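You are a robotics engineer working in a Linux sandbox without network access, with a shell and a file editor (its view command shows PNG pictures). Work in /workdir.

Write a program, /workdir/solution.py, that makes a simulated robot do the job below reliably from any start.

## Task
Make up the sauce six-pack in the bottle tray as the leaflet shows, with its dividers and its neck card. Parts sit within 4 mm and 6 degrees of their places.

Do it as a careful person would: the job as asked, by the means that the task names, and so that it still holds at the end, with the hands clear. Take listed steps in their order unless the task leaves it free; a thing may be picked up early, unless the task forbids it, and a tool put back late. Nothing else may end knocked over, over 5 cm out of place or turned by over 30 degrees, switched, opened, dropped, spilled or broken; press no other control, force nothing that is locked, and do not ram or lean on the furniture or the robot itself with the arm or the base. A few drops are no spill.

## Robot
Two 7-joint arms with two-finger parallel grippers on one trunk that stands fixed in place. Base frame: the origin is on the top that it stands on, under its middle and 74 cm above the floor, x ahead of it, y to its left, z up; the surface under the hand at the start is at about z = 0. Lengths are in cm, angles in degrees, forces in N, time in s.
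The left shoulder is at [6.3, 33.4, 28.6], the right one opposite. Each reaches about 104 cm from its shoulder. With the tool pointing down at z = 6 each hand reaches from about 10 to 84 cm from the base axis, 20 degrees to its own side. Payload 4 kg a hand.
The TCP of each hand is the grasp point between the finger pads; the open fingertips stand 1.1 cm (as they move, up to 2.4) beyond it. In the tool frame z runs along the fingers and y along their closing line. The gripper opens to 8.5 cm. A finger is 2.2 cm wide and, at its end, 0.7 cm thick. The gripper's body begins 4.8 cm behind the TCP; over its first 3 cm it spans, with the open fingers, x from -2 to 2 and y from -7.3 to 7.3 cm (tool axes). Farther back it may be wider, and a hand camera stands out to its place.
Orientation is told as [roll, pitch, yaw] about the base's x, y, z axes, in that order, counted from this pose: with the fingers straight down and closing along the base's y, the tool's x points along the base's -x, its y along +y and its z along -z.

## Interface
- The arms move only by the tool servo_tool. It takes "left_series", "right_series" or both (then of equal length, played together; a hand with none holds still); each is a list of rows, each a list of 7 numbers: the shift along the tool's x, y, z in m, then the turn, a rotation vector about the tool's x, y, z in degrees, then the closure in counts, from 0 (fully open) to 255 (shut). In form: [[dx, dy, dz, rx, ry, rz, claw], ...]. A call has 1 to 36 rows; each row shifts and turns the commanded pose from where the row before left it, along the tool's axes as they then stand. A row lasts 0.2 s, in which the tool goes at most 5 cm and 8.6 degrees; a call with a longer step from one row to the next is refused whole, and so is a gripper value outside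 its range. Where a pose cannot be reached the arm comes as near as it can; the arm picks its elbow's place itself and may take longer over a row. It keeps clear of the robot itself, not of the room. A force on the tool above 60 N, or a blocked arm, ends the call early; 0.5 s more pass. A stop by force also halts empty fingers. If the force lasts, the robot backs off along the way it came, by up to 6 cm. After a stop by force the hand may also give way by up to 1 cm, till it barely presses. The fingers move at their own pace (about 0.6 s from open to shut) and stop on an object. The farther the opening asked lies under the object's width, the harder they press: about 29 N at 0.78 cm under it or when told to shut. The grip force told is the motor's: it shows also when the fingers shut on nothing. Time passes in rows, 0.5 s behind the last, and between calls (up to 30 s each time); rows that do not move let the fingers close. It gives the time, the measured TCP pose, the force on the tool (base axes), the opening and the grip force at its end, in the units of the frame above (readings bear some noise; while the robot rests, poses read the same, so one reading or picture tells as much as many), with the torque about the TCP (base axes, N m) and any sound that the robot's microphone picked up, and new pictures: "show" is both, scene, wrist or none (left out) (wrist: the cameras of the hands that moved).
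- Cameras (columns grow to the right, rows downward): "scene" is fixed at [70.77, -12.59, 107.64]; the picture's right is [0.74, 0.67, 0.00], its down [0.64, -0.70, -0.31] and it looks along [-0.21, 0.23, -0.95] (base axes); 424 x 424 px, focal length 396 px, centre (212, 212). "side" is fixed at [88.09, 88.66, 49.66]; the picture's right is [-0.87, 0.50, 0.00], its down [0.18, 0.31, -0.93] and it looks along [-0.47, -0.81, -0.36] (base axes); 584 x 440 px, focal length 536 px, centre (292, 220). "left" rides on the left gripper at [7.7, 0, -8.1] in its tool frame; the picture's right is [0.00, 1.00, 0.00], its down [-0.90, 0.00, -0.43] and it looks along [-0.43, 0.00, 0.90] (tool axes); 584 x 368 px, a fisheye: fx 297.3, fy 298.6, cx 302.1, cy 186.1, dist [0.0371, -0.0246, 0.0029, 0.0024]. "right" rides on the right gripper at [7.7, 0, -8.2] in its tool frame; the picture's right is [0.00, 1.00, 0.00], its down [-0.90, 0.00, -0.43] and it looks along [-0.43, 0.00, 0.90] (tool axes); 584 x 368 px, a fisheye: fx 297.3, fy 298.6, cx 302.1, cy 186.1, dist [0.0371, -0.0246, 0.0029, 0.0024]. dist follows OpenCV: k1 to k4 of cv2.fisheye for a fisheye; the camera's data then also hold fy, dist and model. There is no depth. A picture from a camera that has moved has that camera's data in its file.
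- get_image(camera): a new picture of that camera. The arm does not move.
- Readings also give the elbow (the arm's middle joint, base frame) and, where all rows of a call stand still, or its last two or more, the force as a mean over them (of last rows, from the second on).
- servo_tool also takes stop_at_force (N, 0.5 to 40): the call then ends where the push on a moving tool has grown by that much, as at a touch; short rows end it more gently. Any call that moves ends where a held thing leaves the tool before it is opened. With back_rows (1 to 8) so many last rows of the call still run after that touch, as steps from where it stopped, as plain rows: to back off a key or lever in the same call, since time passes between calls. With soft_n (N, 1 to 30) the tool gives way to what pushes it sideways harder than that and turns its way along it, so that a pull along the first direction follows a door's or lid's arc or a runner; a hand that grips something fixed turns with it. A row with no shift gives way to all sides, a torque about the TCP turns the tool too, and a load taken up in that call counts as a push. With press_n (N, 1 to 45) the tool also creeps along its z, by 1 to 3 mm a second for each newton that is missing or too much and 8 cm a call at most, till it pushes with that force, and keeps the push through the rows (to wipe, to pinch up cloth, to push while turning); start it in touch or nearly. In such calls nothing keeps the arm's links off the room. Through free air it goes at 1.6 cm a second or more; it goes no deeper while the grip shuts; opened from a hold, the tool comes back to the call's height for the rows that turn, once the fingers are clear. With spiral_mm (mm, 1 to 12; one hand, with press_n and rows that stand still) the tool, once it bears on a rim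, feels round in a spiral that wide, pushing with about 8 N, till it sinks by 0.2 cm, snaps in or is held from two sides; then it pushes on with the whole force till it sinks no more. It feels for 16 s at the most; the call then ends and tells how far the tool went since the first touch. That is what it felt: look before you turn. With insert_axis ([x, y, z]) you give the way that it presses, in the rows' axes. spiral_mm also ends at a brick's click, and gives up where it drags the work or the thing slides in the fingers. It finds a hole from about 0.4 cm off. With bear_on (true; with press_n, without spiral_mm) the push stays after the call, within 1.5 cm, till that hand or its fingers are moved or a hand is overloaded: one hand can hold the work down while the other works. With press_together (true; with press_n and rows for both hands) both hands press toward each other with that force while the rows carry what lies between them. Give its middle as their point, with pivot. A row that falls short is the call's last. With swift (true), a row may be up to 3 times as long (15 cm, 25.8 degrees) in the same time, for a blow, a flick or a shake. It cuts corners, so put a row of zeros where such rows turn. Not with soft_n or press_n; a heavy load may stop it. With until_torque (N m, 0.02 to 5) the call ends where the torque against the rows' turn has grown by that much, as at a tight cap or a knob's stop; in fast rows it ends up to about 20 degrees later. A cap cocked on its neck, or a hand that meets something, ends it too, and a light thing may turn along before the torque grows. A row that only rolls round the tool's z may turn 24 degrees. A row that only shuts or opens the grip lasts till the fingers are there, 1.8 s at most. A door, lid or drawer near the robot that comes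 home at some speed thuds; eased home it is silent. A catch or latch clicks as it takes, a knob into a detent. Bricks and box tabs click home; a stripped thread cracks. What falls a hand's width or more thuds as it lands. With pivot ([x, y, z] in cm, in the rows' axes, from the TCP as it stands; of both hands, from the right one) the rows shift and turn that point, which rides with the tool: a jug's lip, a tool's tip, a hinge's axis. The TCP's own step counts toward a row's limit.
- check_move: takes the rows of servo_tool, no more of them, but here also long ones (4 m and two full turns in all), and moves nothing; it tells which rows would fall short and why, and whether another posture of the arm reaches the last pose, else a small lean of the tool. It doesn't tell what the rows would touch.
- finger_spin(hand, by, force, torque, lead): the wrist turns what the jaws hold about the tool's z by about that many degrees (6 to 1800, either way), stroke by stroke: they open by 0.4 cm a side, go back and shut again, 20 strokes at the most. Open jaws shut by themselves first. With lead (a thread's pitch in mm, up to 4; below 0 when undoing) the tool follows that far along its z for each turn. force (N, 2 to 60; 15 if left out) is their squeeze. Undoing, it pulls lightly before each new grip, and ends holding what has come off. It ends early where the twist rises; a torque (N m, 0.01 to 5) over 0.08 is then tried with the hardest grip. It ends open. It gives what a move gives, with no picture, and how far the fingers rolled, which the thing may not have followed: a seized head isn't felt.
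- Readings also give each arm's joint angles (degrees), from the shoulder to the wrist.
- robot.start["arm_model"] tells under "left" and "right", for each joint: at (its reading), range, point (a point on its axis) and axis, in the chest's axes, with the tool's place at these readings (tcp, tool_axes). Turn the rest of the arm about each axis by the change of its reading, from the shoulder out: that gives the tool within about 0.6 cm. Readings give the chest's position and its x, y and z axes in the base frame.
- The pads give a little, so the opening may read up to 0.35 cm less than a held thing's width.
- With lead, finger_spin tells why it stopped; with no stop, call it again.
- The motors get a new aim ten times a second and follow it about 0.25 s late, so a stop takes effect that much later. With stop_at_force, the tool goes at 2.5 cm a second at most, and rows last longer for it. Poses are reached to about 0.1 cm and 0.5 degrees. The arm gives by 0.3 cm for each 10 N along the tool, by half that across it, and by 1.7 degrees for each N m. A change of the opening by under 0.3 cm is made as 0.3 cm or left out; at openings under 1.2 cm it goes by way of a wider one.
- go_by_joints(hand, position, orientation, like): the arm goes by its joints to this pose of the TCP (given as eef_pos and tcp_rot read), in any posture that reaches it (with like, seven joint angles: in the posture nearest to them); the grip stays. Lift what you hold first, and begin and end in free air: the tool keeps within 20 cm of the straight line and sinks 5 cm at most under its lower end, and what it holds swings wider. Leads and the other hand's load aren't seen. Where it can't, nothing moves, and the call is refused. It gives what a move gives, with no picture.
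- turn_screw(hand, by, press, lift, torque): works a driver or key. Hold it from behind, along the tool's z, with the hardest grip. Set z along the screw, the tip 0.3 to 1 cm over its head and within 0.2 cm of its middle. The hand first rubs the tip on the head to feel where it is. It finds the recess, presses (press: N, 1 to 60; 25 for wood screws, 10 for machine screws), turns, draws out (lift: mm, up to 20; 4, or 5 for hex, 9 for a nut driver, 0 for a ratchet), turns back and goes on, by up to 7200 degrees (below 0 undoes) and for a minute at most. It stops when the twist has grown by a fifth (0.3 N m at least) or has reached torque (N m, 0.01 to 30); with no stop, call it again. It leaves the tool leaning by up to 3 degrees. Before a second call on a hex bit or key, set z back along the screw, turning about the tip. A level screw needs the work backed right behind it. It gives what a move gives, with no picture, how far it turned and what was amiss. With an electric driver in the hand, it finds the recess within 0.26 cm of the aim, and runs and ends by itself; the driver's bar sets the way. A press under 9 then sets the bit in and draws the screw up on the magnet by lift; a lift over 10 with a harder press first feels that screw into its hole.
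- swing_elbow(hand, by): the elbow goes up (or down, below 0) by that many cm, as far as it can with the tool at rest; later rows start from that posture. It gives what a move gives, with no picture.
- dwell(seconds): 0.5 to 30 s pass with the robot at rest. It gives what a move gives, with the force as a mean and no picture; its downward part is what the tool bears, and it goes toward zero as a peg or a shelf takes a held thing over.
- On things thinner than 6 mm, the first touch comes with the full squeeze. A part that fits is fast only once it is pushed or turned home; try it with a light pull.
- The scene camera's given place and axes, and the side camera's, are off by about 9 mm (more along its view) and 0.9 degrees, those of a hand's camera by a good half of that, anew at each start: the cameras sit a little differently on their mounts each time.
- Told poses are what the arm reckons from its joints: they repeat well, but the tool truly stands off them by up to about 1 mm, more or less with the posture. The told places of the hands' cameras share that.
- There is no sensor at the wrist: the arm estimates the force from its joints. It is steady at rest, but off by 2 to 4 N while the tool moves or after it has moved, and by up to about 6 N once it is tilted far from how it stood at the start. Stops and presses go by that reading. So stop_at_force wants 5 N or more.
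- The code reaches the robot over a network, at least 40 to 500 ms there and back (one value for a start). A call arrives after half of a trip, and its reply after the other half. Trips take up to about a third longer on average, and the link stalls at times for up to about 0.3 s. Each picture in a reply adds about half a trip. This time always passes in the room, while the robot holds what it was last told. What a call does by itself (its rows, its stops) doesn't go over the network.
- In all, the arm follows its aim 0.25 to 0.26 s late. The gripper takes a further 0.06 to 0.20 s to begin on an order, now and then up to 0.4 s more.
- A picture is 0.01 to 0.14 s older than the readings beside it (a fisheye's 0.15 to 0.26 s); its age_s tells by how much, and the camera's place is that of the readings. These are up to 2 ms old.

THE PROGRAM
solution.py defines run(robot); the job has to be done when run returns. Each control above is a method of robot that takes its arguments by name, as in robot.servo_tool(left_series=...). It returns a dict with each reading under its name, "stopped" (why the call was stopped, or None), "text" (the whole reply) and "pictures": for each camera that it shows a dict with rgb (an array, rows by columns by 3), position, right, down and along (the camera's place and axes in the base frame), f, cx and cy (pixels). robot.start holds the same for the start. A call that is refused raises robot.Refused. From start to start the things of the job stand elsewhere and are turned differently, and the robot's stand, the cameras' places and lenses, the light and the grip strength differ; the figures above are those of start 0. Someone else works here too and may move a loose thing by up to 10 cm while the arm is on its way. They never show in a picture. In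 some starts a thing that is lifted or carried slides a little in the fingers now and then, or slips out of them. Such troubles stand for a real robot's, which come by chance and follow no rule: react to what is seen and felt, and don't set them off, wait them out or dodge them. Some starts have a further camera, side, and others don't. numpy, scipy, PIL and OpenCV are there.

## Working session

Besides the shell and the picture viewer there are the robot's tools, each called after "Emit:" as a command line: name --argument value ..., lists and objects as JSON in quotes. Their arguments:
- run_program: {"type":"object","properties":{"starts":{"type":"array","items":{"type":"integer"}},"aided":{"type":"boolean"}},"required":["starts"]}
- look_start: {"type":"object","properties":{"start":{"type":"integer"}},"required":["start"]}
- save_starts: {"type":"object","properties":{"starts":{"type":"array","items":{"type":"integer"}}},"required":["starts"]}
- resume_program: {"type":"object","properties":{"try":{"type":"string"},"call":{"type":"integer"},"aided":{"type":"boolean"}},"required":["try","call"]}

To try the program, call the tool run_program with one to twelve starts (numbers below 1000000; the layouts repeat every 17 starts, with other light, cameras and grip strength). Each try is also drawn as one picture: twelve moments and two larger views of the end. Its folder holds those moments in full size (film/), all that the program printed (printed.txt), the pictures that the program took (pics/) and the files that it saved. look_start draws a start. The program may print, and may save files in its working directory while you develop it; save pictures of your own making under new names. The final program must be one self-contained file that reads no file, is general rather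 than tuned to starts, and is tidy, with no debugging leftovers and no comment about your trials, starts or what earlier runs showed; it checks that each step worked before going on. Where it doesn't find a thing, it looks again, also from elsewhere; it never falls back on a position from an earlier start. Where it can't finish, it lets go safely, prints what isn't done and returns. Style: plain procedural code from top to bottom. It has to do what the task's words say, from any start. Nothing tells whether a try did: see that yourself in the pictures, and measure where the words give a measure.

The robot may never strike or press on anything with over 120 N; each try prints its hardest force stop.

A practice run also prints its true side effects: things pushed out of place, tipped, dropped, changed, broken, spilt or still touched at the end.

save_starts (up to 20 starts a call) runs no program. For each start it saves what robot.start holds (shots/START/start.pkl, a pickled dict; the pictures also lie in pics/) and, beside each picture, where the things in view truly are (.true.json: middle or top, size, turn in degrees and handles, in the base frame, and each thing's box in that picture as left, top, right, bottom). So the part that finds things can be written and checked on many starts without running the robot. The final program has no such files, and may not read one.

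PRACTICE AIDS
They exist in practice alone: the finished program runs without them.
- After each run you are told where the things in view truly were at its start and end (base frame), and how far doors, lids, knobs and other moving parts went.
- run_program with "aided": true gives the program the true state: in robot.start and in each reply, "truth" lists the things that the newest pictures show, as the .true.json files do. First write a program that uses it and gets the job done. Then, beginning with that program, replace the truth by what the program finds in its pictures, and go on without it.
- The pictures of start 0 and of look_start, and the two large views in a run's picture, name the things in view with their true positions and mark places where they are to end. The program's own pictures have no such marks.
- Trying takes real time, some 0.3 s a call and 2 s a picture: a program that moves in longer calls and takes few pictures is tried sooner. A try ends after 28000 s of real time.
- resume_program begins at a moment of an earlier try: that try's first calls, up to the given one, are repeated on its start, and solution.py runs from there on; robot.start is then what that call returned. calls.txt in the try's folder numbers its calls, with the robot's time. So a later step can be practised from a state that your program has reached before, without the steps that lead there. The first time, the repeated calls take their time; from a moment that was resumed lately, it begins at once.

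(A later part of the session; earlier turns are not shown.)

```bash
cd /workdir; python3 -c "
from PIL import Image
import pickle
ims=[]
for s in range(17):
    d=pickle.load(open(f'shots/{s}/start.pkl','rb'))
    ims.append(Image.fromarray(d['pictures']['scene']['rgb']))
    print(s,[(c,p['rgb'].shape,p['f']) for c,p in d['pictures'].items()], d['pictures']['scene']['position'])
for k in range(2):
    W=Image.new('RGB',(424*3,424*3))
    for i,im in enumerate(ims[k*9:k*9+9]): W.paste(im,(424*(i%3),424*(i//3)))
    W.save(f'tmp/scenes{k}.png')
"
```

```text
0 [('scene', (424, 424, 3), 395.5), ('right', (368, 584, 3), 297.3), ('left', (368, 584, 3), 297.3), ('side', (440, 584, 3), 535.9)] [ 70.77 -12.59 107.64]
1 [('scene', (424, 424, 3), 500.3), ('right', (368, 584, 3), 297.3), ('left', (368, 584, 3), 297.3), ('side', (440, 584, 3), 488.6)] [ 59.02 -28.95 103.07]
2 [('scene', (424, 424, 3), 582.5), ('right', (368, 584, 3), 297.3), ('left', (368, 584, 3), 297.3), ('side', (440, 584, 3), 565.4)] [-32.07  21.09 131.87]
3 [('scene', (424, 424, 3), 430.5), ('right', (368, 584, 3), 297.3), ('left', (368, 584, 3), 297.3), ('side', (440, 584, 3), 604.4)] [ 54.95  -6.36 105.82]
4 [('scene', (424, 424, 3), 440.5), ('right', (368, 584, 3), 297.3), ('left', (368, 584, 3), 297.3), ('side', (440, 584, 3), 500.8)] [ 67.29 -16.02 107.26]
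5 [('scene', (424, 424, 3), 338.5), ('right', (368, 584, 3), 297.3), ('left', (368, 584, 3), 297.3), ('side', (440, 584, 3), 441.0)] [  2.27  -2.69 105.52]
6 [('scene', (424, 424, 3), 473.9), ('right', (368, 584, 3), 297.3), ('left', (368, 584, 3), 297.3), ('side', (440, 584, 3), 604.4)] [ 57.14  25.39 101.39]
7 [('scene', (424, 424, 3), 408.2), ('right', (368, 584, 3), 297.3), ('left', (368, 584, 3), 297.3), ('side', (440, 584, 3), 604.4)] [ -8.97  -8.27 103.99]
8 [('scene', (424, 424, 3), 582.5), ('right', (368, 584, 3), 297.3), ('left', (368, 584, 3), 297.3), ('side', (440, 584, 3), 604.4)] [ 89.04 -30.29 138.12]
9 [('scene', (424, 424, 3), 582.5), ('right', (368, 584, 3), 297.3), ('left', (368, 584, 3), 297.3), ('side', (440, 584, 3), 604.4)] [ 66.39  24.71 132.36]
10 [('scene', (424, 424, 3), 492.0), ('right', (368, 584, 3), 297.3), ('left', (368, 584, 3), 297.3), ('side', (440, 584, 3), 559.3)] [-13.23  38.07 133.76]
11 [('scene', (424, 424, 3), 407.3), ('right', (368, 584, 3), 297.3), ('left', (368, 584, 3), 297.3), ('side', (440, 584, 3), 604.4)] [ 66.78  19.98 105.87]
12 [('scene', (424, 424, 3), 358.2), ('right', (368, 584, 3), 297.3), ('left', (368, 584, 3), 297.3), ('side', (440, 584, 3), 446.1)] [ -0.58  52.84 109.49]
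13 [('scene', (424, 424, 3), 582.5), ('right', (368, 584, 3), 297.3), ('left', (368, 584, 3), 297.3), ('side', (440, 584, 3), 588.7)] [ 88.55  -7.84 135.46]
14 [('scene', (424, 424, 3), 553.4), ('right', (368, 584, 3), 297.3), ('left', (368, 584, 3), 297.3), ('side', (440, 584, 3), 604.4)] [ 65.61  47.47 135.62]
15 [('scene', (424, 424, 3), 468.2), ('right', (368, 584, 3), 297.3), ('left', (368, 584, 3), 297.3), ('side', (440, 584, 3), 604.4)] [-13.61 -25.16  86.21]
16 [('scene', (424, 424, 3), 581.4), ('right', (368, 584, 3), 297.3), ('left', (368, 584, 3), 297.3), ('side', (440, 584, 3), 515.9)] [ 16.03  37.21 145.2 ]
```

View /workdir/tmp/scenes0.png

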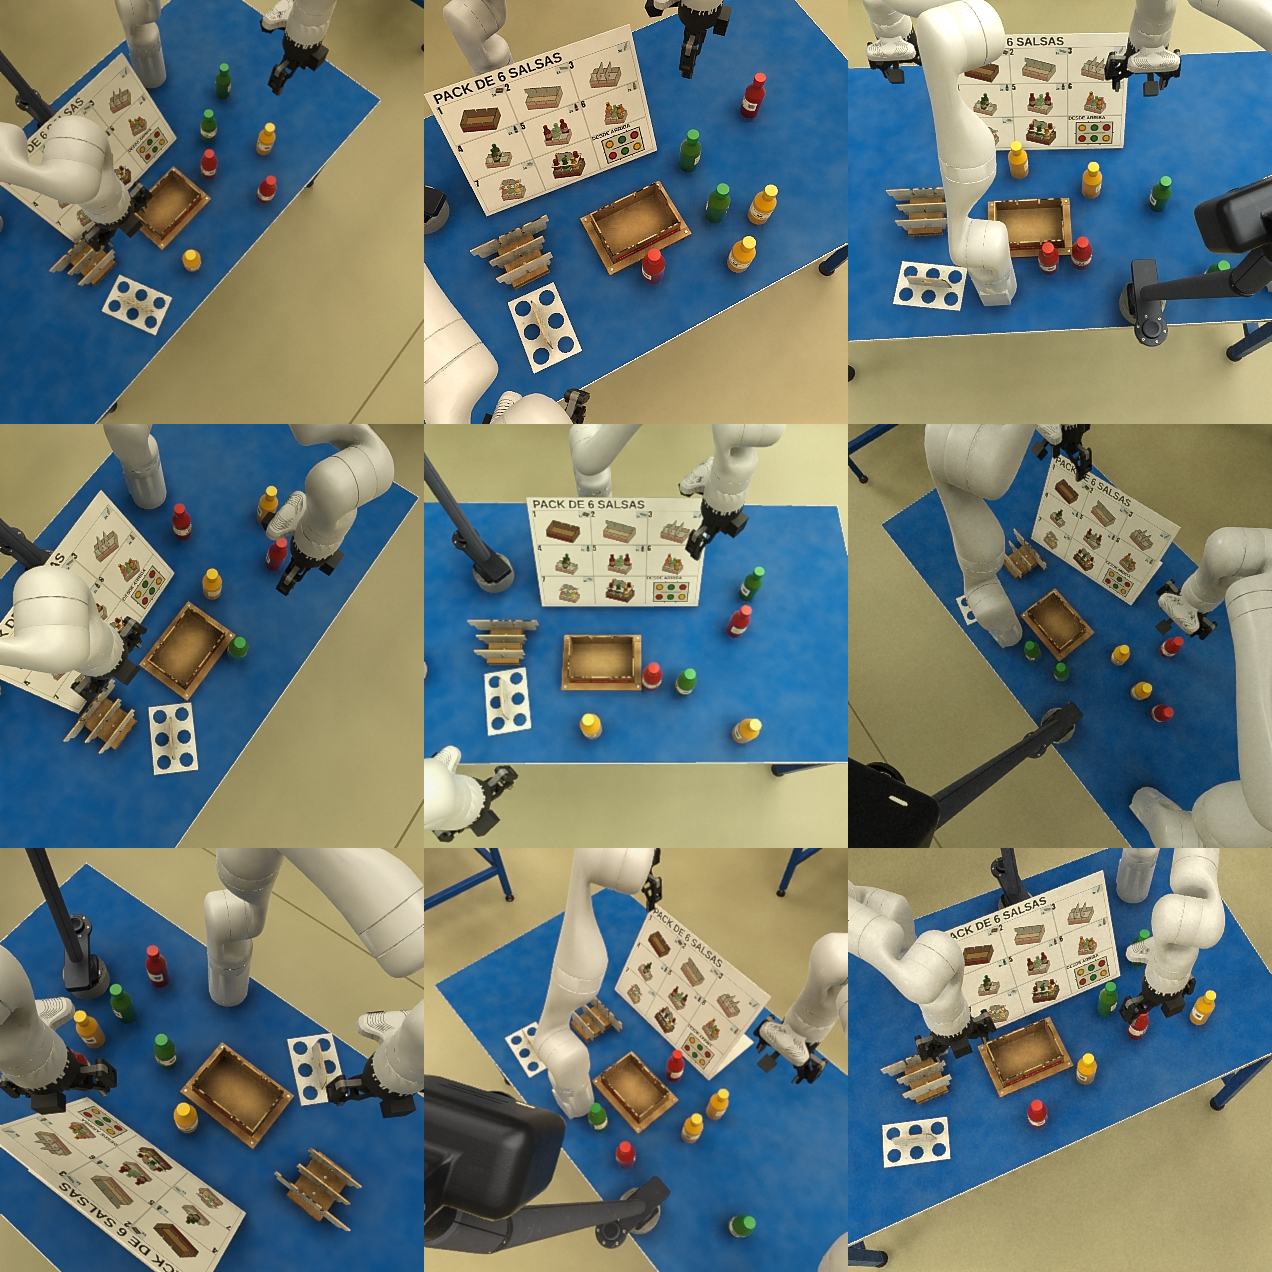

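View /workdir/tmp/scenes1.png

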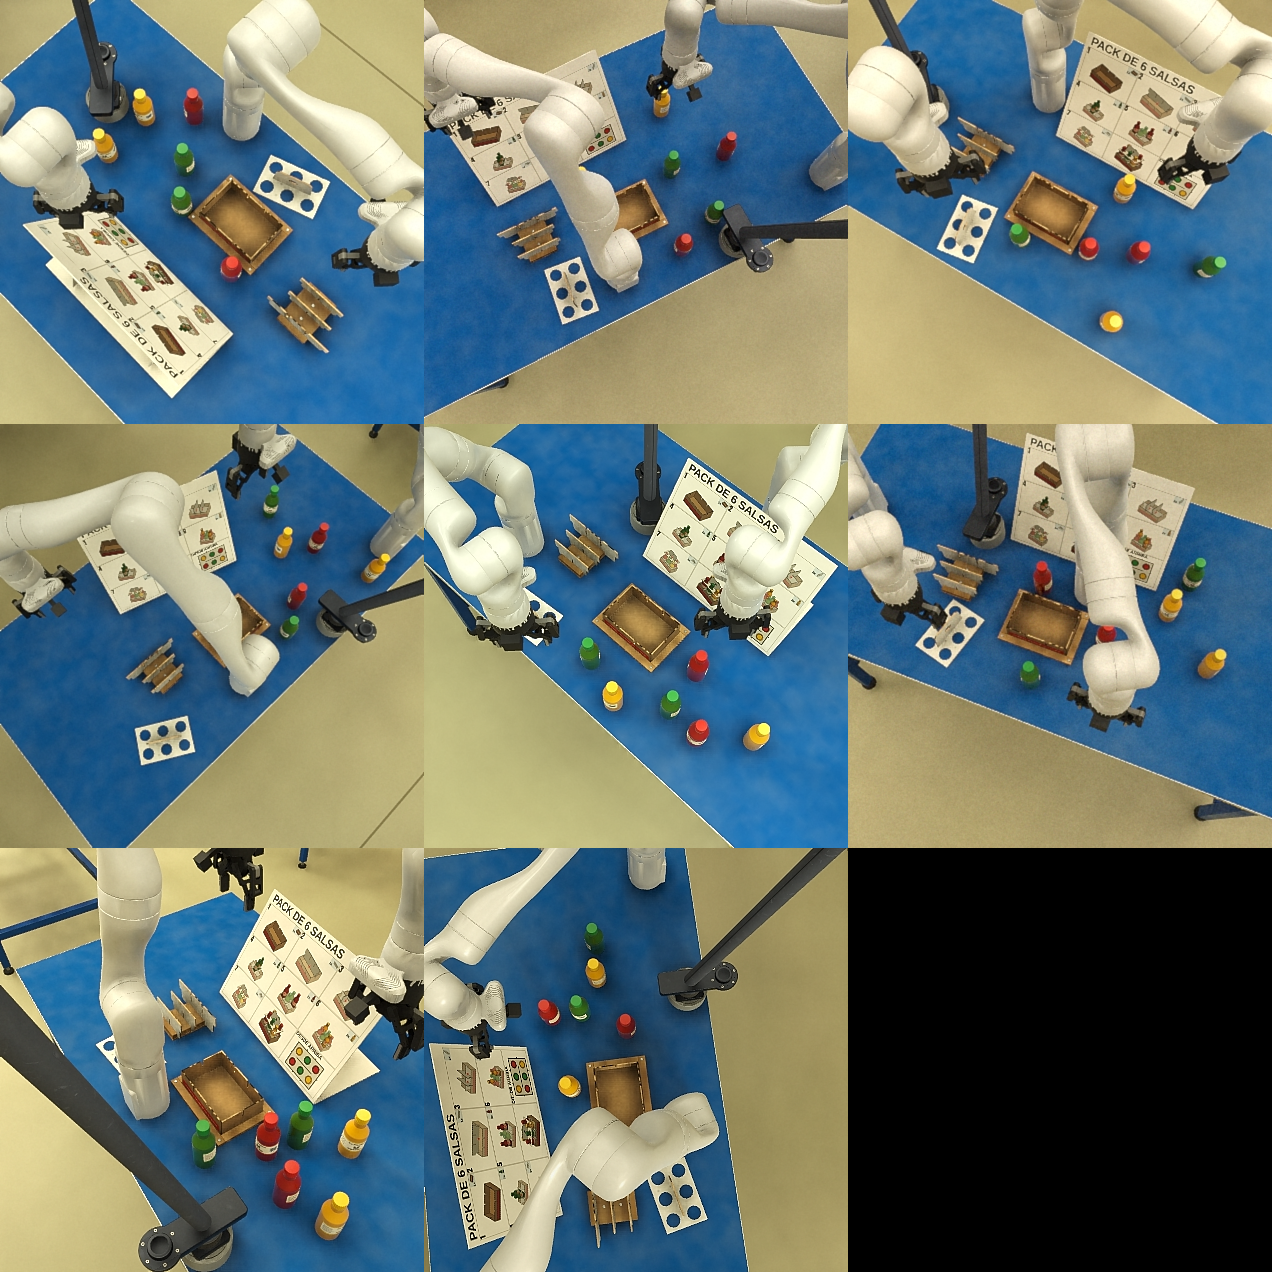

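```bash
cd /workdir; cat > tmp/leaf.py <<'E'
import json,glob,pickle,sys
import numpy as np, cv2
from PIL import Image
def proj(p,P):
    d=np.asarray(P,float)-p['position']
    x,y,z=d@p['right'],d@p['down'],d@p['along']
    if p.get('model')=='fisheye':
        r=np.hypot(x,y);th=np.arctan2(r,z);k=p['dist']
        td=th*(1+k[0]*th**2+k[1]*th**4+k[2]*th**6+k[3]*th**8)
        s=td/np.maximum(r,1e-9)
        return np.stack([p['cx']+p['f']*x*s,p['cy']+p['fy']*y*s],-1)
    return np.stack([p['cx']+p['f']*x/z,p['cy']+p['f']*y/z],-1)
out=[]
for s in range(17):
    d=pickle.load(open(f'shots/{s}/start.pkl','rb'))
    L=None
    for f in glob.glob(f'shots/{s}/pics/*.true.json'):
        for t in json.load(open(f))['things']:
            if 'leaflet' in t['name']: L=t
    if L is None: continue
    a=np.radians(L['yaw']);ex=np.array([np.cos(a),np.sin(a),0]);ey=np.array([-np.sin(a),np.cos(a),0])
    c=np.array(L['centre']);c[2]=0
    u,v=np.meshgrid(np.linspace(-24,24,480),np.linspace(-0.1,1.1,360))
    P=c+u[...,None]*ex+((1-v)*19.3-9.65)[...,None]*ey+((1-v)*26.5)[...,None]*np.array([0,0,1.])
    row=[]
    for cam in ['scene','side']:
        p=d['pictures'][cam]
        m=proj(p,P).astype(np.float32)
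        im=cv2.remap(p['rgb'],m[...,0],m[...,1],cv2.INTER_CUBIC)
        cv2.putText(im,f'{s} {cam}',(5,20),0,0.7,(255,0,255),2)
        row.append(im)
    out.append(np.hstack(row))
for k in range(2):
    o=out[k*8:k*8+8]
    Image.fromarray(np.vstack([np.hstack(o[i:i+2]) for i in range(0,8,2)])).save(f'tmp/leaf{k}.png')
E
python3 tmp/leaf.py
```

```text
(no output)
```

View /workdir/tmp/leaf0.png

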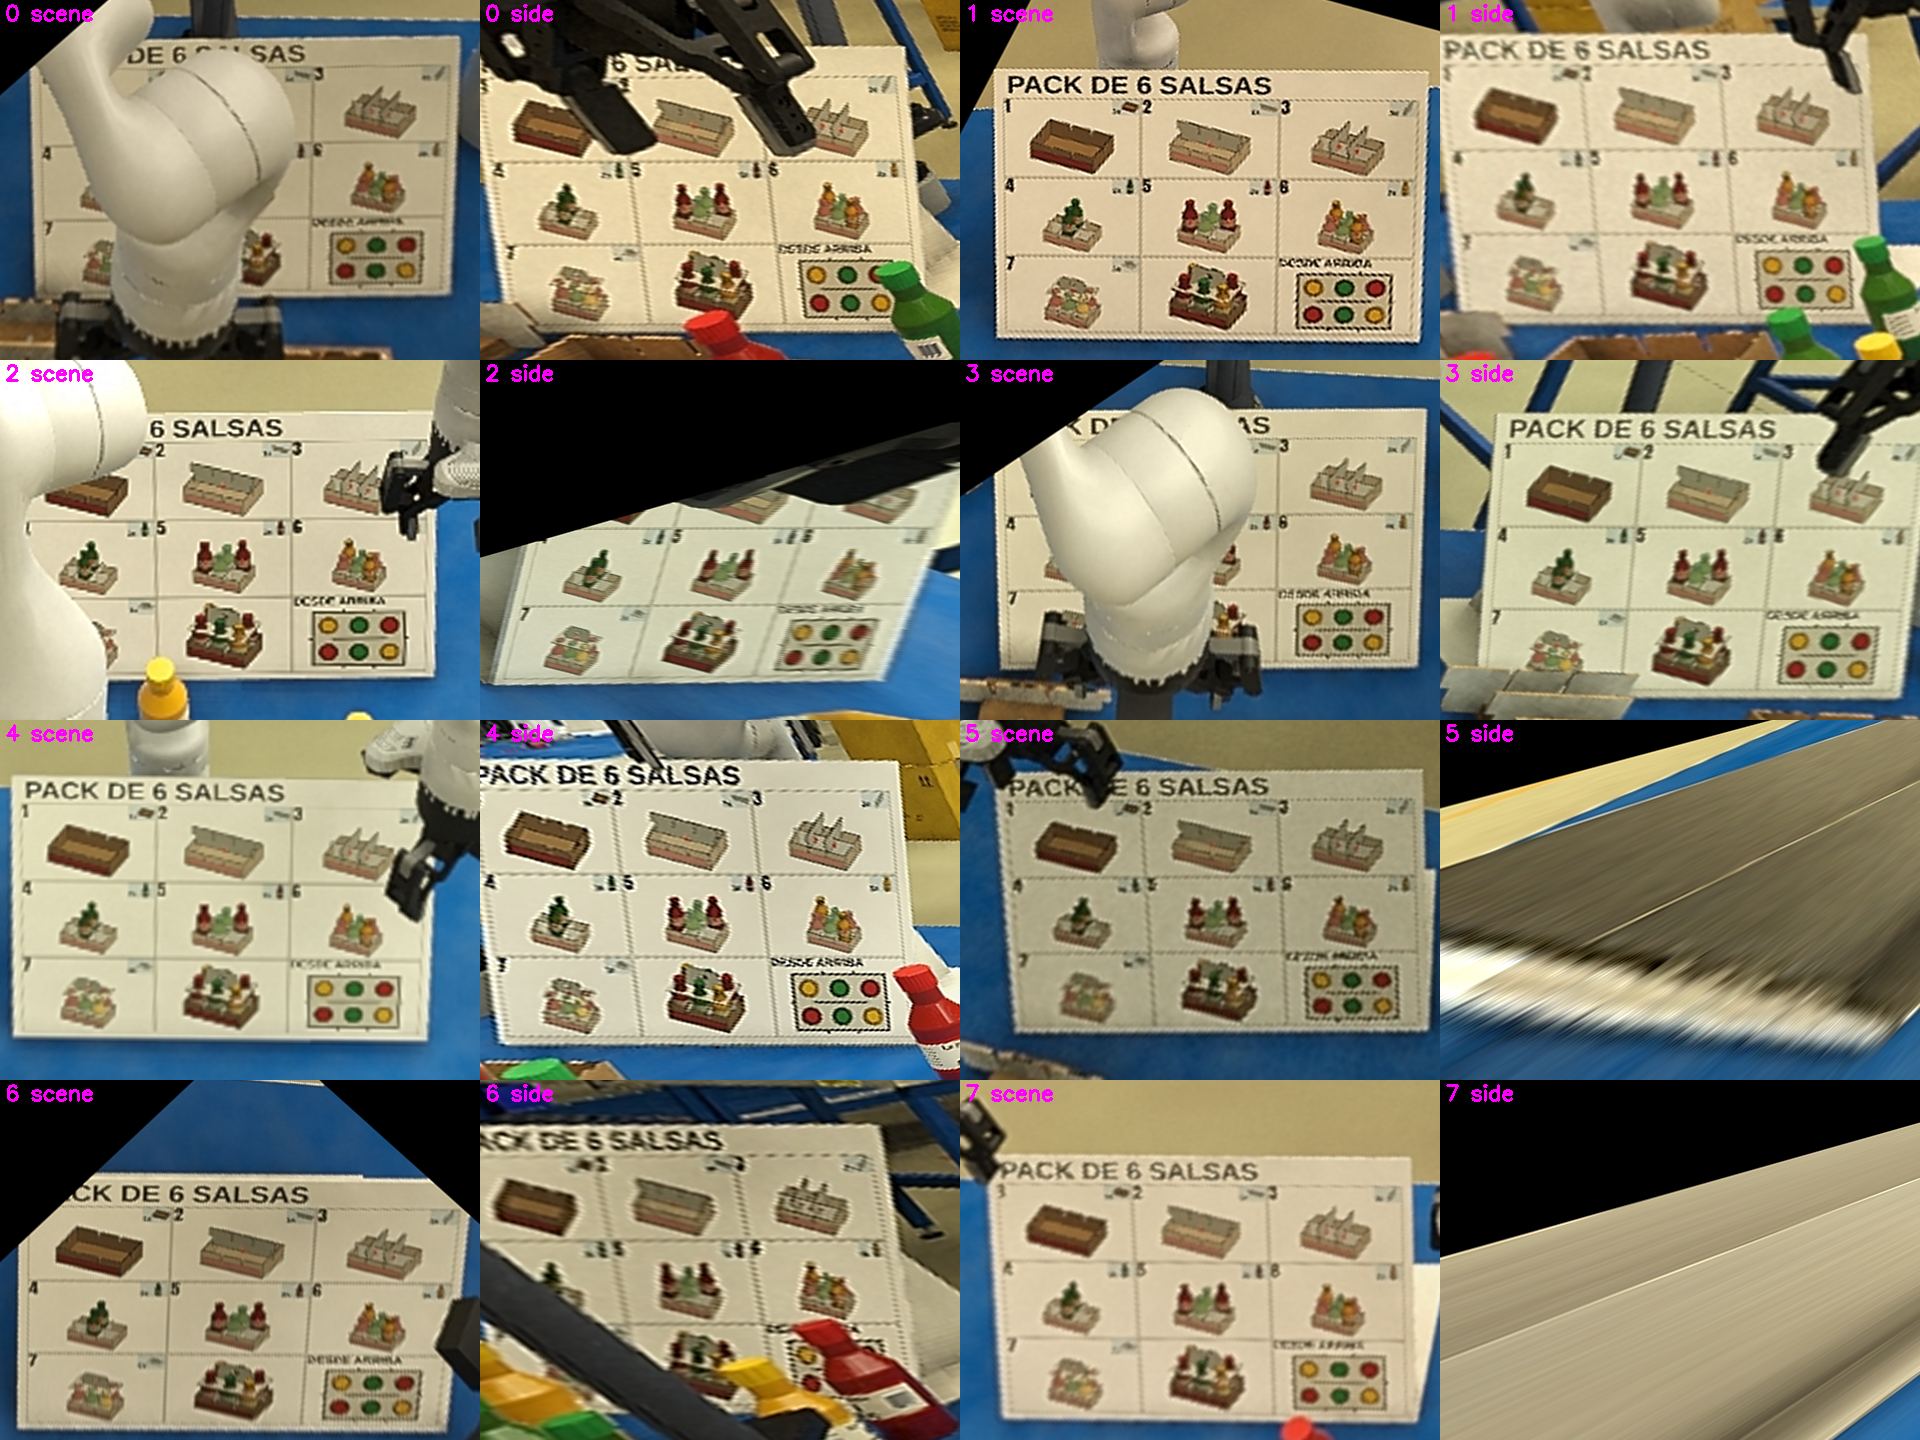

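```bash
cd /workdir; mkdir -p dev; cat > dev/base.py <<'E'
import numpy as np, cv2, pickle
from scipy.spatial.transform import Rotation as Rot
R0 = np.diag([-1.0, 1.0, -1.0])
def rpy(r,p,y): return Rot.from_euler('xyz',[r,p,y],degrees=True).as_matrix()@R0
S={}
def pose(h):
    r=S['r']; return np.array(r[h+'_eef_pos']), rpy(*r[h+'_tcp_rot'])
def rows_to(p0,Ra,p1,Rb,claw,step=4.0,turn=8.0):
    rv=Rot.from_matrix(Ra.T@Rb).as_rotvec(degrees=True)
    n=max(1,int(np.ceil(max(np.linalg.norm(p1-p0)/step,np.linalg.norm(rv)/turn))))
    rows=[];R=Ra
    for i in range(n):
        d=R.T@(p1-p0)/n/100
        rows.append([*map(float,d),*map(float,rv/n),claw])
        R=R@Rot.from_rotvec(rv/n,degrees=True).as_matrix()
    return rows
def move(robot,h,p,R,claw=None,step=4.0,**kw):
    if claw is not None: S[h+'claw']=claw
    p0,Ra=pose(h)
    rows=rows_to(p0,Ra,np.array(p,float),R,S.get(h+'claw',0),step)
    for i in range(0,len(rows),36):
        S['r']=robot.servo_tool(**{h+'_series':rows[i:i+36]},**kw)
    p2,R2=pose(h)
    print('move',h,np.round(p,2),'err',np.round(p2-p,2),np.round(Rot.from_matrix(R2@R.T).as_rotvec(degrees=True),2),S['r']['stopped'],'t',S['r']['t'],'F',S['r'][h+'_ft_force'],'q',S['r'][h+'_joint angles'])
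    return S['r']
def snap(robot,cam,tag=''):
    r=robot.get_image(camera=cam)
    S.setdefault('log',[]).append(dict(tag=tag,cam=cam,pic=r['pictures'][cam],r={k:v for k,v in S['r'].items() if k!='pictures'},truth=r.get('truth')))
    return r
def save(name='log.pkl'): pickle.dump(S.get('log',[]),open(name,'wb'))
def view(target,dist,yaw,tilt):
    """tool pose so the hand camera looks at target from dist; tilt = tool pitch"""
    R=Rot.from_euler('z',yaw,degrees=True).as_matrix()@rpy(0,tilt,0)
    cam=np.array(target,float)-dist*(R@np.array([-0.43,0,0.903]))
    return cam-R@np.array([7.7,0,-8.15]),R
E
cat > dev/e1.py <<'E'
def run(robot):
    S['r']=robot.start
    import os; print(os.getcwd(),os.listdir('.'))
    print(robot.start.get('truth'))
    h='right'
    for tag,t,d,y,ti in [('tray',(40,5,3),20,0,0),('tray',(40,5,3),20,0,20),('tray',(40,5,3),20,60,0),('tray',(40,5,3),20,90,0),('rack',(35,-20,3),20,90,0),('rack',(35,-20,3),20,0,0),('rack',(35,-20,3),20,0,-15),('card',(52.5,-20,2),22,19,0),('card',(52.5,-20,2),22,-71,0)]:
        p,R=view(t,d,y,ti)
        p0,R0_=pose(h)
        move(robot,h,[p0[0],p0[1],22],R0_)
        move(robot,h,[p[0],p[1],22],R)
        r=move(robot,h,p,R)
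        q=snap(robot,h,tag)
    print(r['text']); print(q['text'],q.keys())
    save()
E
cat dev/base.py dev/e1.py > solution.py
```

```text
(no output)
```

Emit:
run_program --starts '[0]' --aided true

```text
start 0: the program ran to its end; ended at 41 s after 36 calls; force stops 0; side effects: none; picture: runs/002_start0/film.png
truly, at the start (base frame, cm): long divider middle [31.0, -20.0, 3.5], turned 90.0 degrees; short divider middle [39.0, -20.0, 3.5], turned 90.0 degrees; short divider middle [35.0, -20.0, 3.5], turned 90.0 degrees; red sauce bottle middle [41.4, 20.9, 6.5], turned -20.0 degrees; red sauce bottle middle [58.2, 26.0, 6.5], turned -12.0 degrees; green sauce bottle middle [26.8, 43.4, 6.5], turned -167.0 degrees; green sauce bottle middle [33.3, 29.6, 6.5], turned 26.0 degrees; yellow sauce bottle middle [56.0, -2.1, 6.5], turned 148.0 degrees; yellow sauce bottle middle [48.3, 37.5, 6.5], turned -34.0 degrees; neck card middle [52.5, -20.0, 3.2], turned -161.0 degrees; bottle tray middle [40.0, 5.0, 2.6], turned 90.0 degrees; six-pack leaflet middle [18.2, 1.0, 13.3], turned 92.0 degrees
truly, at the end (base frame, cm): long divider middle [31.0, -20.0, 3.5], turned 90.0 degrees; short divider middle [39.0, -20.0, 3.5], turned 90.0 degrees; short divider middle [35.0, -20.0, 3.5], turned 90.0 degrees; red sauce bottle middle [41.4, 20.9, 6.5], turned -20.0 degrees; red sauce bottle middle [58.2, 26.0, 6.5], turned -12.0 degrees; green sauce bottle middle [26.8, 43.4, 6.5], turned -167.0 degrees; green sauce bottle middle [33.3, 29.6, 6.5], turned 26.0 degrees; yellow sauce bottle middle [56.0, -2.1, 6.5], turned 148.0 degrees; yellow sauce bottle middle [48.3, 37.5, 6.5], turned -34.0 degrees; neck card middle [52.5, -20.0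, 3.2], turned -161.0 degrees; bottle tray middle [40.0, 5.0, 2.6], turned 90.0 degrees; six-pack leaflet middle [18.2, 1.0, 13.3], turned 92.0 degrees
move right [ 34.1 -20.   22. ] err [ 0.07 -0.01 -0.04] [-0.1  0.2 -0.2] None t 26.2 F [1.5, 0.0, -1.2] q [-35.2, 40.6, -95.6, 115.3, 42.1, 74.6, 104.1]
move right [ 34.1  -20.    12.91] err [-0.05  0.06  0.01] [0.1 0.2 0.4] None t 27.4 F [0.9, -0.7, -1.8] q [-27.9, 46.7, -83.1, 124.6, 54.3, 62.4, 95.4]
move right [ 34.05 -19.94  22.  ] err [-0.05 -0.06  0.09] [ 0.1 -0.3  0.1] None t 28.8 F [0.1, 0.6, -2.8] q [-35.9, 40.4, -96.2, 115.7, 42.0, 74.3, 104.7]
move right [ 31.57 -20.    22.  ] err [-0.02  0.02 -0.03] [-0.29 -0.1  -0.18] None t 29.8 F [0.9, 0.6, -0.7] q [-43.9, 29.0, -106.8, 129.6, 48.3, 62.1, 91.6]
move right [ 31.57 -20.    12.34] err [ 0.03  0.11 -0.02] [-0.  -0.1 -0.2] None t 31.0 F [0.7, 2.2, -1.8] q [-20.6, 30.6, -77.0, 140.7, 68.8, 45.4, 71.1]
move right [ 31.6  -19.89  22.  ] err [-0.02 -0.11  0.03] [ 0.19 -0.1   0.05] None t 32.3 F [0.4, 2.0, -1.5] q [-45.5, 28.4, -107.3, 129.8, 47.7, 61.0, 92.8]
move right [ 50.84 -20.57  22.  ] err [ 0.04  0.01 -0.14] [0.08 0.98 0.1 ] None t 33.9 F [0.3, 0.3, -2.2] q [-24.7, 53.5, -84.0, 87.5, 52.4, 87.1, 139.3]
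move right [ 50.84 -20.57  13.72] err [ 0.08 -0.04  0.04] [ 0.1 -0.6 -0. ] None t 35.3 F [0.7, 1.2, -1.4] q [-24.6, 58.9, -79.4, 96.2, 60.0, 77.4, 133.6]
move right [ 50.92 -20.61  22.  ] err [0.01 0.09 0.06] [ 0.03 -0.09 -0.1 ] None t 36.8 F [0.6, 1.0, -2.8] q [-25.2, 52.9, -84.6, 88.9, 53.2, 86.0, 138.3]
move right [ 51.93 -18.34  22.  ] err [ 0.02 -0.02 -0.01] [-0.35  0.09 -0.2 ] None t 39.8 F [-0.4, -0.6, -2.4] q [-16.5, 42.3, -62.8, 84.9, 38.2, 76.4, 59.4]
move right [ 51.93 -18.34  13.72] err [-0.06  0.09 -0.07] [-0.09 -0.03  0.1 ] None t 41.2 F [0.2, -1.4, -2.1] q [-15.4, 47.9, -58.9, 92.6, 44.4, 65.6, 54.4]
t: 41.2
left_eef_pos: [48.25, 40.02, 32.35]
left_tcp_rot: [0.0, 0.0, 0.0]
left_ft_force: [-0.6, 0.6, -0.5]
left_torque: [-0.12, -0.08, -0.02]
left_opening: 8.51
left_grip_force: 0.0
left_joint angles: [34.3, 25.1, 67.3, 85.5, -23.2, 84.7, -146.8]
left_elbow: [21.68, 23.41, 66.4]
right_eef_pos: [51.87, -18.25, 13.65]
right_tcp_rot: [0.0, -0.1, -70.9]
right_ft_force: [0.2, -1.4, -2.1]
right_torque: [0.14, -0.04, -0.12]
right_opening: 8.51
right_grip_force: 0.1
right_joint angles: [-15.4, 47.9, -58.9, 92.6, 44.4, 65.6, 54.4]
right_elbow: [35.49, -41.99, 57.2]
right joints allow a turn about the tool's z of: [320.0, -140.0]
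chest position: [-0.0, 0.0, 28.58]
chest axes: [[1.0, 0.0, 0.0], [0.0, 1.0, 0.0], [0.0, 0.0, 1.0]]
taken dict_keys(['stopped', 'text', 'taken', 'truth', 'pictures'])
```

```bash
cd /workdir; ls runs/002_start0 runs/002_start0/*/ | head -80; head -c 2500 runs/002_start0/printed.txt; head -5 runs/002_start0/calls.txt
```

```text
runs/002_start0:
calls.txt
film
film.png
log.pkl
pics
printed.txt
solution.py

runs/002_start0/film/:
00_0s.png
01_5s.png
02_5s.png
03_12s.png
04_17s.png
05_23s.png
06_23s.png
07_29s.png
08_34s.png
09_40s.png
10_40s.png
11_41s.png

runs/002_start0/pics/:
000_left.json
000_left.png
000_right.json
000_right.png
000_scene.json
000_scene.png
000_side.json
000_side.png
004_right.json
004_right.png
009_right.json
009_right.png
014_right.json
014_right.png
019_right.json
019_right.png
023_right.json
023_right.png
028_right.json
028_right.png
033_right.json
033_right.png
038_right.json
038_right.png
043_right.json
043_right.png
/workdir/runs/002_start0 ['.link', 'solution.py', 'printed.txt', 'pics']
[{'name': 'long divider', 'centre': [31.0, -20.0, 3.5], 'size': [17.2, 0.3, 5.8], 'yaw': 90.0, 'tilt': 0, 'foot_top_z': [0.6, 6.4]}, {'name': 'short divider', 'centre': [39.0, -20.0, 3.5], 'size': [11.9, 0.3, 5.8], 'yaw': 90.0, 'tilt': 0, 'foot_top_z': [0.6, 6.4]}, {'name': 'short divider', 'centre': [35.0, -20.0, 3.5], 'size': [11.9, 0.3, 5.8], 'yaw': 90.0, 'tilt': 0, 'foot_top_z': [0.6, 6.4]}, {'name': 'red sauce bottle', 'centre': [41.4, 20.9, 6.5], 'size': [4.6, 4.6, 12.9], 'yaw': -20.0, 'tilt': 0, 'foot_top_z': [0.0, 12.9]}, {'name': 'red sauce bottle', 'centre': [58.2, 26.0, 6.5], 'size': [4.6, 4.6, 12.9], 'yaw': -12.0, 'tilt': 0, 'foot_top_z': [0.0, 12.9]}, {'name': 'green sauce bottle', 'centre': [26.8, 43.4, 6.5], 'size': [4.6, 4.6, 12.9], 'yaw': -167.0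, 'tilt': 0, 'foot_top_z': [0.0, 12.9]}, {'name': 'green sauce bottle', 'centre': [33.3, 29.6, 6.5], 'size': [4.6, 4.6, 12.9], 'yaw': 26.0, 'tilt': 0, 'foot_top_z': [0.0, 12.9]}, {'name': 'yellow sauce bottle', 'centre': [56.0, -2.1, 6.5], 'size': [4.6, 4.6, 12.9], 'yaw': 148.0, 'tilt': 0, 'foot_top_z': [0.0, 12.9]}, {'name': 'yellow sauce bottle', 'centre': [48.3, 37.5, 6.5], 'size': [4.6, 4.6, 12.9], 'yaw': -34.0, 'tilt': 0, 'foot_top_z': [0.0, 12.9]}, {'name': 'neck card', 'centre': [52.5, -20.0, 3.2], 'size': [15.6, 10.3, 6.4], 'yaw': -161.0, 'tilt': 0, 'foot_top_z': [0.0, 6.4]}, {'name': 'bottle tray', 'centre': [40.0, 5.0, 2.6], 'size': [16.2, 10.9, 5.2], 'yaw': 90.0, 'tilt': 0, 'foot_top_z': [0.0, 5.2]}, {'name': 'six-pack leaflet', 'centre': [18.2, 1.0, 13.3], 'size': [42.0, 19.3, 26.5], 'yaw': 92.0, 'tilt': 0, 'foot_top_z': [0.0, 26.5]}]
move right [45.18 -8.32 22.  ] err [ 0.02  0.01 -0.12] [-0.1  0.1  0. ] None t 1.2 F [0.1, 0.0, -3.2] q [19.6, 26.9, -18.6, 90.0, 9.1, 64.7, 139.9]
move right [39.1  5.  22. ] err [-0.06 -0.01  0.1 ] [-0.2 -0.   0.1] None t 2.6 F [1.9, 0.2, -1.6] q [37.7, 31.9, -18.5, 81.2, 10.4, 68.7, 122.7]
move right [39.1   5.   12.91] err [ 0.04  0.08 -0.05] [-0.   0.1  0.1] None t 3.8 F [-0.2, -0.2, -2.0] q [37.9, 38.2, -17.8, 89.0, 13.3, 54.9, 120.3]
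move right [39.14  5.08 22.  ] err [-0.02 -0.1   0.1 ] [ 0.1 -0.1 -0. ] None t 5.3 F [1.7, 1.0, -1.2] q [36.5, 32.0, -20.2, 81.3, 11.3, 68.6, 122.1]
move right [42.54  5.   22.  ] err [-0.    0.05  0.03] [ 0.38 -0.2  -0.24] None t 6.5 F [1.6, -0.3, -0.1] q [29.4, 46.9, -21.8, 57.6, 1.2, 91.2, 133.2]
move right [42.54  5.   12.62] err [ 0.01 -0.08 -01 1.2 s servo_tool
2 2.6 s servo_tool
3 3.8 s servo_tool
4 3.9 s get_image
5 5.3 s servo_tool
```

```bash
cd /workdir; cat > dev/mont.py <<'E'
import sys,pickle,numpy as np,cv2
from PIL import Image
def mont(ims,cols,scale=1.0):
    ims=[cv2.resize(i,None,fx=scale,fy=scale,interpolation=cv2.INTER_CUBIC if scale>1 else cv2.INTER_AREA) if scale!=1 else i for i in ims]
    h=max(i.shape[0] for i in ims);w=max(i.shape[1] for i in ims)
    rows=(len(ims)+cols-1)//cols
    W=np.zeros((rows*h,cols*w,3),np.uint8)
    for k,i in enumerate(ims): W[k//cols*h:k//cols*h+i.shape[0],k%cols*w:k%cols*w+i.shape[1]]=i
    return W
if __name__=='__main__':
    L=pickle.load(open(sys.argv[1],'rb'))
    idx=eval(sys.argv[2]);cols=int(sys.argv[3]);sc=float(sys.argv[4])
    Image.fromarray(mont([L[i]['pic']['rgb'] for i in idx],cols,sc)).save('tmp/m.png')
E
python3 dev/mont.py runs/002_start0/log.pkl "range(9)" 3 1
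```

```text
(no output)
```

View /workdir/tmp/m.png

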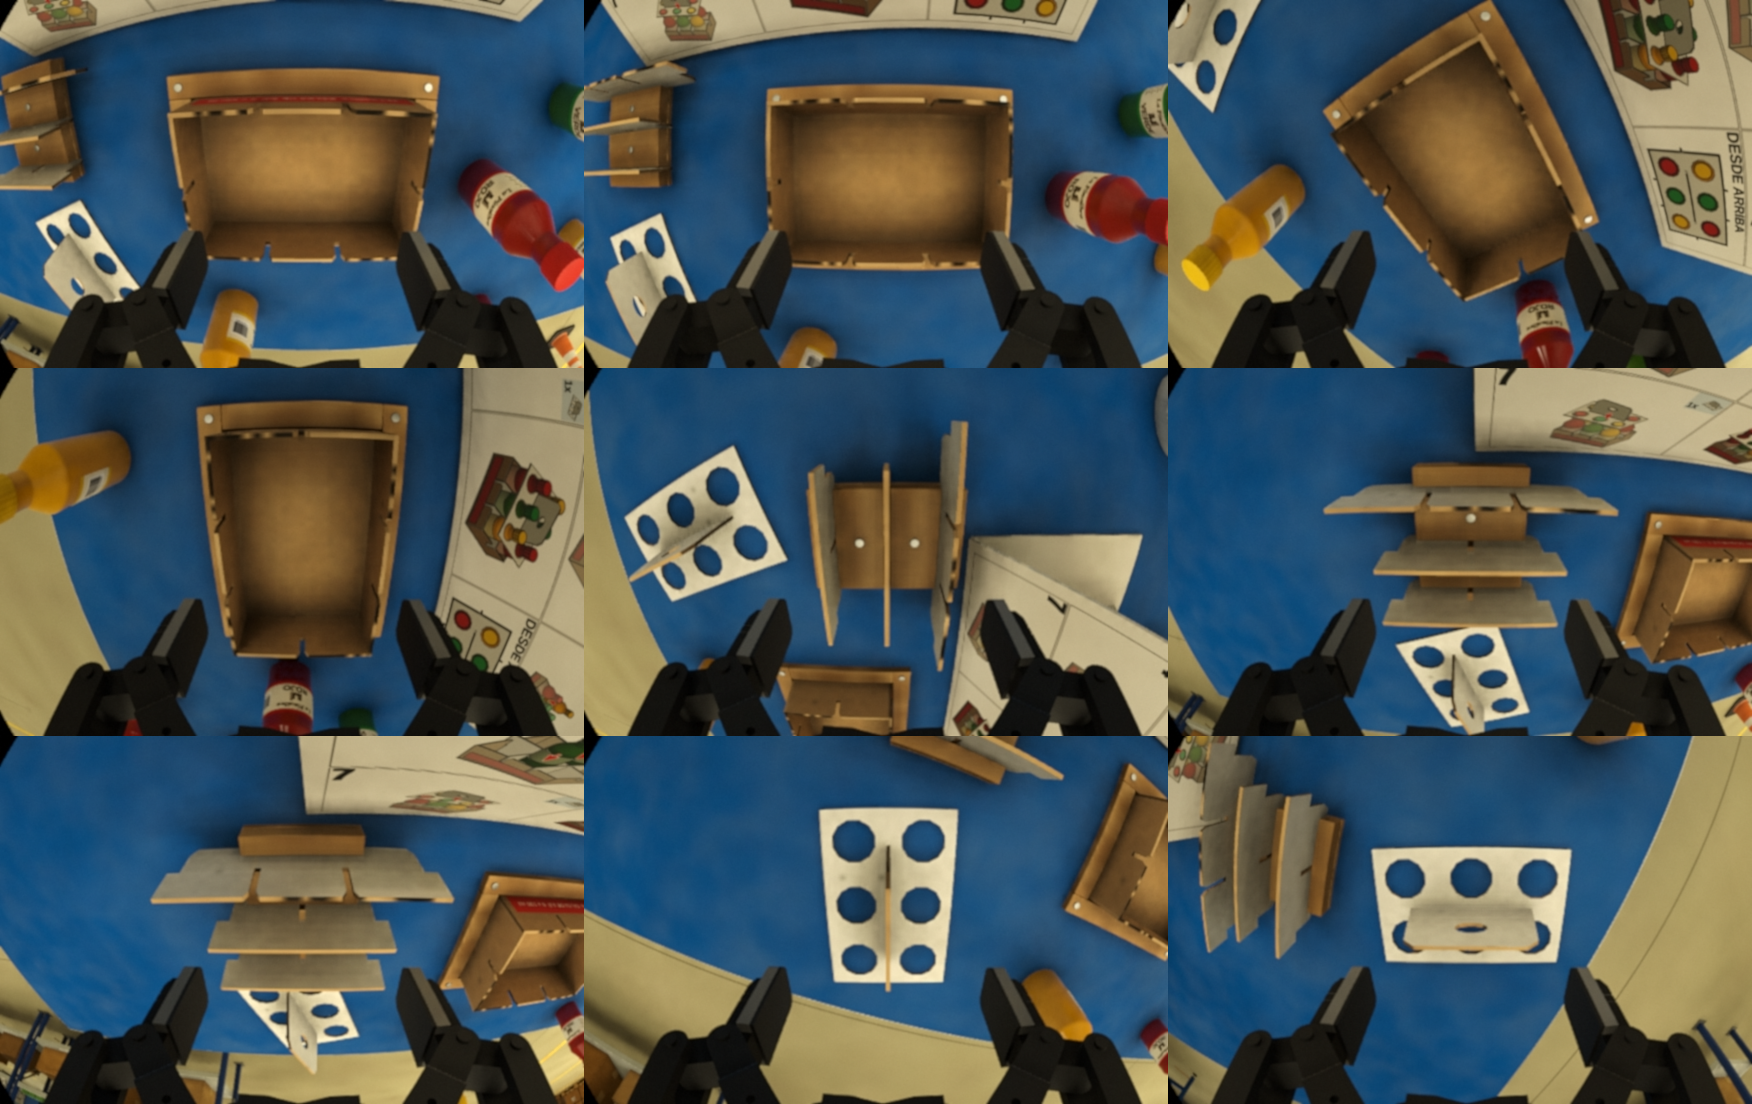

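```bash
cd /workdir; cat > dev/e2.py <<'E'
def run(robot):
    S['r']=robot.start
    h='left'
    # leaflet close-ups with the right arm
    h='right'
    a=np.radians(92);ex=np.array([np.cos(a),np.sin(a),0]);ey=np.array([-np.sin(a),np.cos(a),0])
    def lp(u,v): return np.array([18.2,1,0])+u*ex+(v*19.3-9.65)*ey+np.array([0,0,v*26.5])
    p0,R=pose(h)
    move(robot,h,[45,-8,34],rpy(0,0,90))
    move(robot,h,[45,-8,34],rpy(0,0,179))
    for u,v in [(-13,0.75),(0,0.75),(13,0.75),(13,0.45),(0,0.45),(-13,0.45),(-13,0.2),(0,0.2),(13,0.2)]:
        p,R=view(lp(u,v),17,180,-15 if v>0.3 else -5)
        move(robot,h,p,R); snap(robot,h,'leaf')
    save()
E
cat dev/base.py dev/e2.py > solution.py
```

```text
(no output)
```

Emit:
run_program --starts '[0]'

```text
start 0: the program ran to its end; ended at 13 s after 20 calls; force stops 0; side effects: none; picture: runs/003_start0/film.png
truly, at the start (base frame, cm): long divider middle [31.0, -20.0, 3.5], turned 90.0 degrees; short divider middle [39.0, -20.0, 3.5], turned 90.0 degrees; short divider middle [35.0, -20.0, 3.5], turned 90.0 degrees; red sauce bottle middle [41.4, 20.9, 6.5], turned -20.0 degrees; red sauce bottle middle [58.2, 26.0, 6.5], turned -12.0 degrees; green sauce bottle middle [26.8, 43.4, 6.5], turned -167.0 degrees; green sauce bottle middle [33.3, 29.6, 6.5], turned 26.0 degrees; yellow sauce bottle middle [56.0, -2.1, 6.5], turned 148.0 degrees; yellow sauce bottle middle [48.3, 37.5, 6.5], turned -34.0 degrees; neck card middle [52.5, -20.0, 3.2], turned -161.0 degrees; bottle tray middle [40.0, 5.0, 2.6], turned 90.0 degrees; six-pack leaflet middle [18.2, 1.0, 13.3], turned 92.0 degrees
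truly, at the end (base frame, cm): long divider middle [31.0, -20.0, 3.5], turned 90.0 degrees; short divider middle [39.0, -20.0, 3.5], turned 90.0 degrees; short divider middle [35.0, -20.0, 3.5], turned 90.0 degrees; red sauce bottle middle [41.4, 20.9, 6.5], turned -20.0 degrees; red sauce bottle middle [58.2, 26.0, 6.5], turned -12.0 degrees; green sauce bottle middle [26.8, 43.4, 6.5], turned -167.0 degrees; green sauce bottle middle [33.3, 29.6, 6.5], turned 26.0 degrees; yellow sauce bottle middle [56.0, -2.1, 6.5], turned 148.0 degrees; yellow sauce bottle middle [48.3, 37.5, 6.5], turned -34.0 degrees; neck card middle [52.5, -20.0, 3.2], turned -161.0 degrees; six-pack leaflet middle [18.2, 1.0, 13.3], turned 92.0 degrees; bottle tray middle [40.0, 5.0, 2.6], turned 90.0 degrees
move right [45 -8 34] err [-0.04 -0.09 -0.32] [  0.    0.  -10.7] None t 3.0 F [1.9, 0.7, -2.0] q [-1.8, 60.8, -112.8, 73.6, 65.1, 117.5, 175.2]
move right [45 -8 34] err [-0.17 -0.02 -0.27] [ 4.80e-01 -5.00e-02 -9.92e+01] None t 3.9 F [1.7, 0.0, -1.8] q [-2.0, 60.7, -112.9, 74.2, 65.1, 117.1, 175.4]
move right [ 15.32 -12.16  26.93] err [28.82  4.01  6.59] [-12.38 -10.82 -97.93] None t 4.7 F [1.0, 0.4, -1.6] q [-2.2, 61.4, -114.4, 75.8, 65.0, 117.5, 175.3]
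move right [14.86  0.83 26.93] err [27.95 -8.59  6.25] [-11.84 -10.37 -94.54] None t 5.6 F [1.8, 2.7, -1.5] q [-1.9, 62.4, -116.2, 78.2, 64.6, 117.5, 175.3]
move right [14.41 13.82 26.93] err [ 27.56 -20.95   5.92] [-11.24 -10.24 -92.28] None t 6.6 F [1.4, 0.1, 0.5] q [-1.0, 63.2, -117.3, 79.7, 64.7, 117.5, 175.3]
move right [20.2  14.03 18.98] err [ 20.94 -20.57  13.4 ] [-10.96  -9.78 -89.96] None t 7.6 F [1.1, 0.1, -1.0] q [-0.1, 64.2, -118.2, 80.8, 64.8, 117.5, 175.4]
move right [20.65  1.03 18.98] err [19.97 -7.39 13.09] [-10.25  -9.34 -88.51] None t 8.5 F [0.6, 0.6, -1.7] q [-0.4, 64.6, -118.8, 82.4, 64.5, 116.6, 175.5]
move right [ 21.11 -11.96  18.98] err [19.05  5.5  12.81] [-10.12  -9.42 -87.31] None t 9.6 F [0.2, -0.8, -1.1] q [-0.2, 65.4, -119.7, 83.5, 64.7, 117.1, 175.3]
move right [ 24.68 -11.79  12.51] err [15.1   5.25 18.92] [ -2.44  -1.48 -86.24] None t 10.6 F [0.3, 0.3, -2.3] q [0.0, 66.2, -120.6, 84.6, 64.9, 117.6, 175.5]
move right [24.23  1.2  12.51] err [15.16 -7.58 18.55] [ -1.88  -1.56 -85.17] None t 11.5 F [1.7, 0.2, -1.7] q [0.0, 66.4, -120.7, 86.1, 65.0, 116.9, 175.4]
move right [23.77 14.19 12.51] err [ 14.93 -19.98  17.91] [ -1.7   -1.27 -82.96] None t 12.5 F [1.2, 0.6, -2.6] q [1.3, 67.9, -121.9, 87.2, 65.7, 117.4, 175.4]
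```

```bash
cd /workdir; python3 -c "
import sys;sys.path.insert(0,'dev')
from mont import *
ims=[pickle.load(open(f'shots/{s}/start.pkl','rb'))['pictures']['side']['rgb'] for s in [2,5,6,10,13,14]]
Image.fromarray(mont(ims,3,1)).save('tmp/m.png')
"
```

```text
(no output)
```

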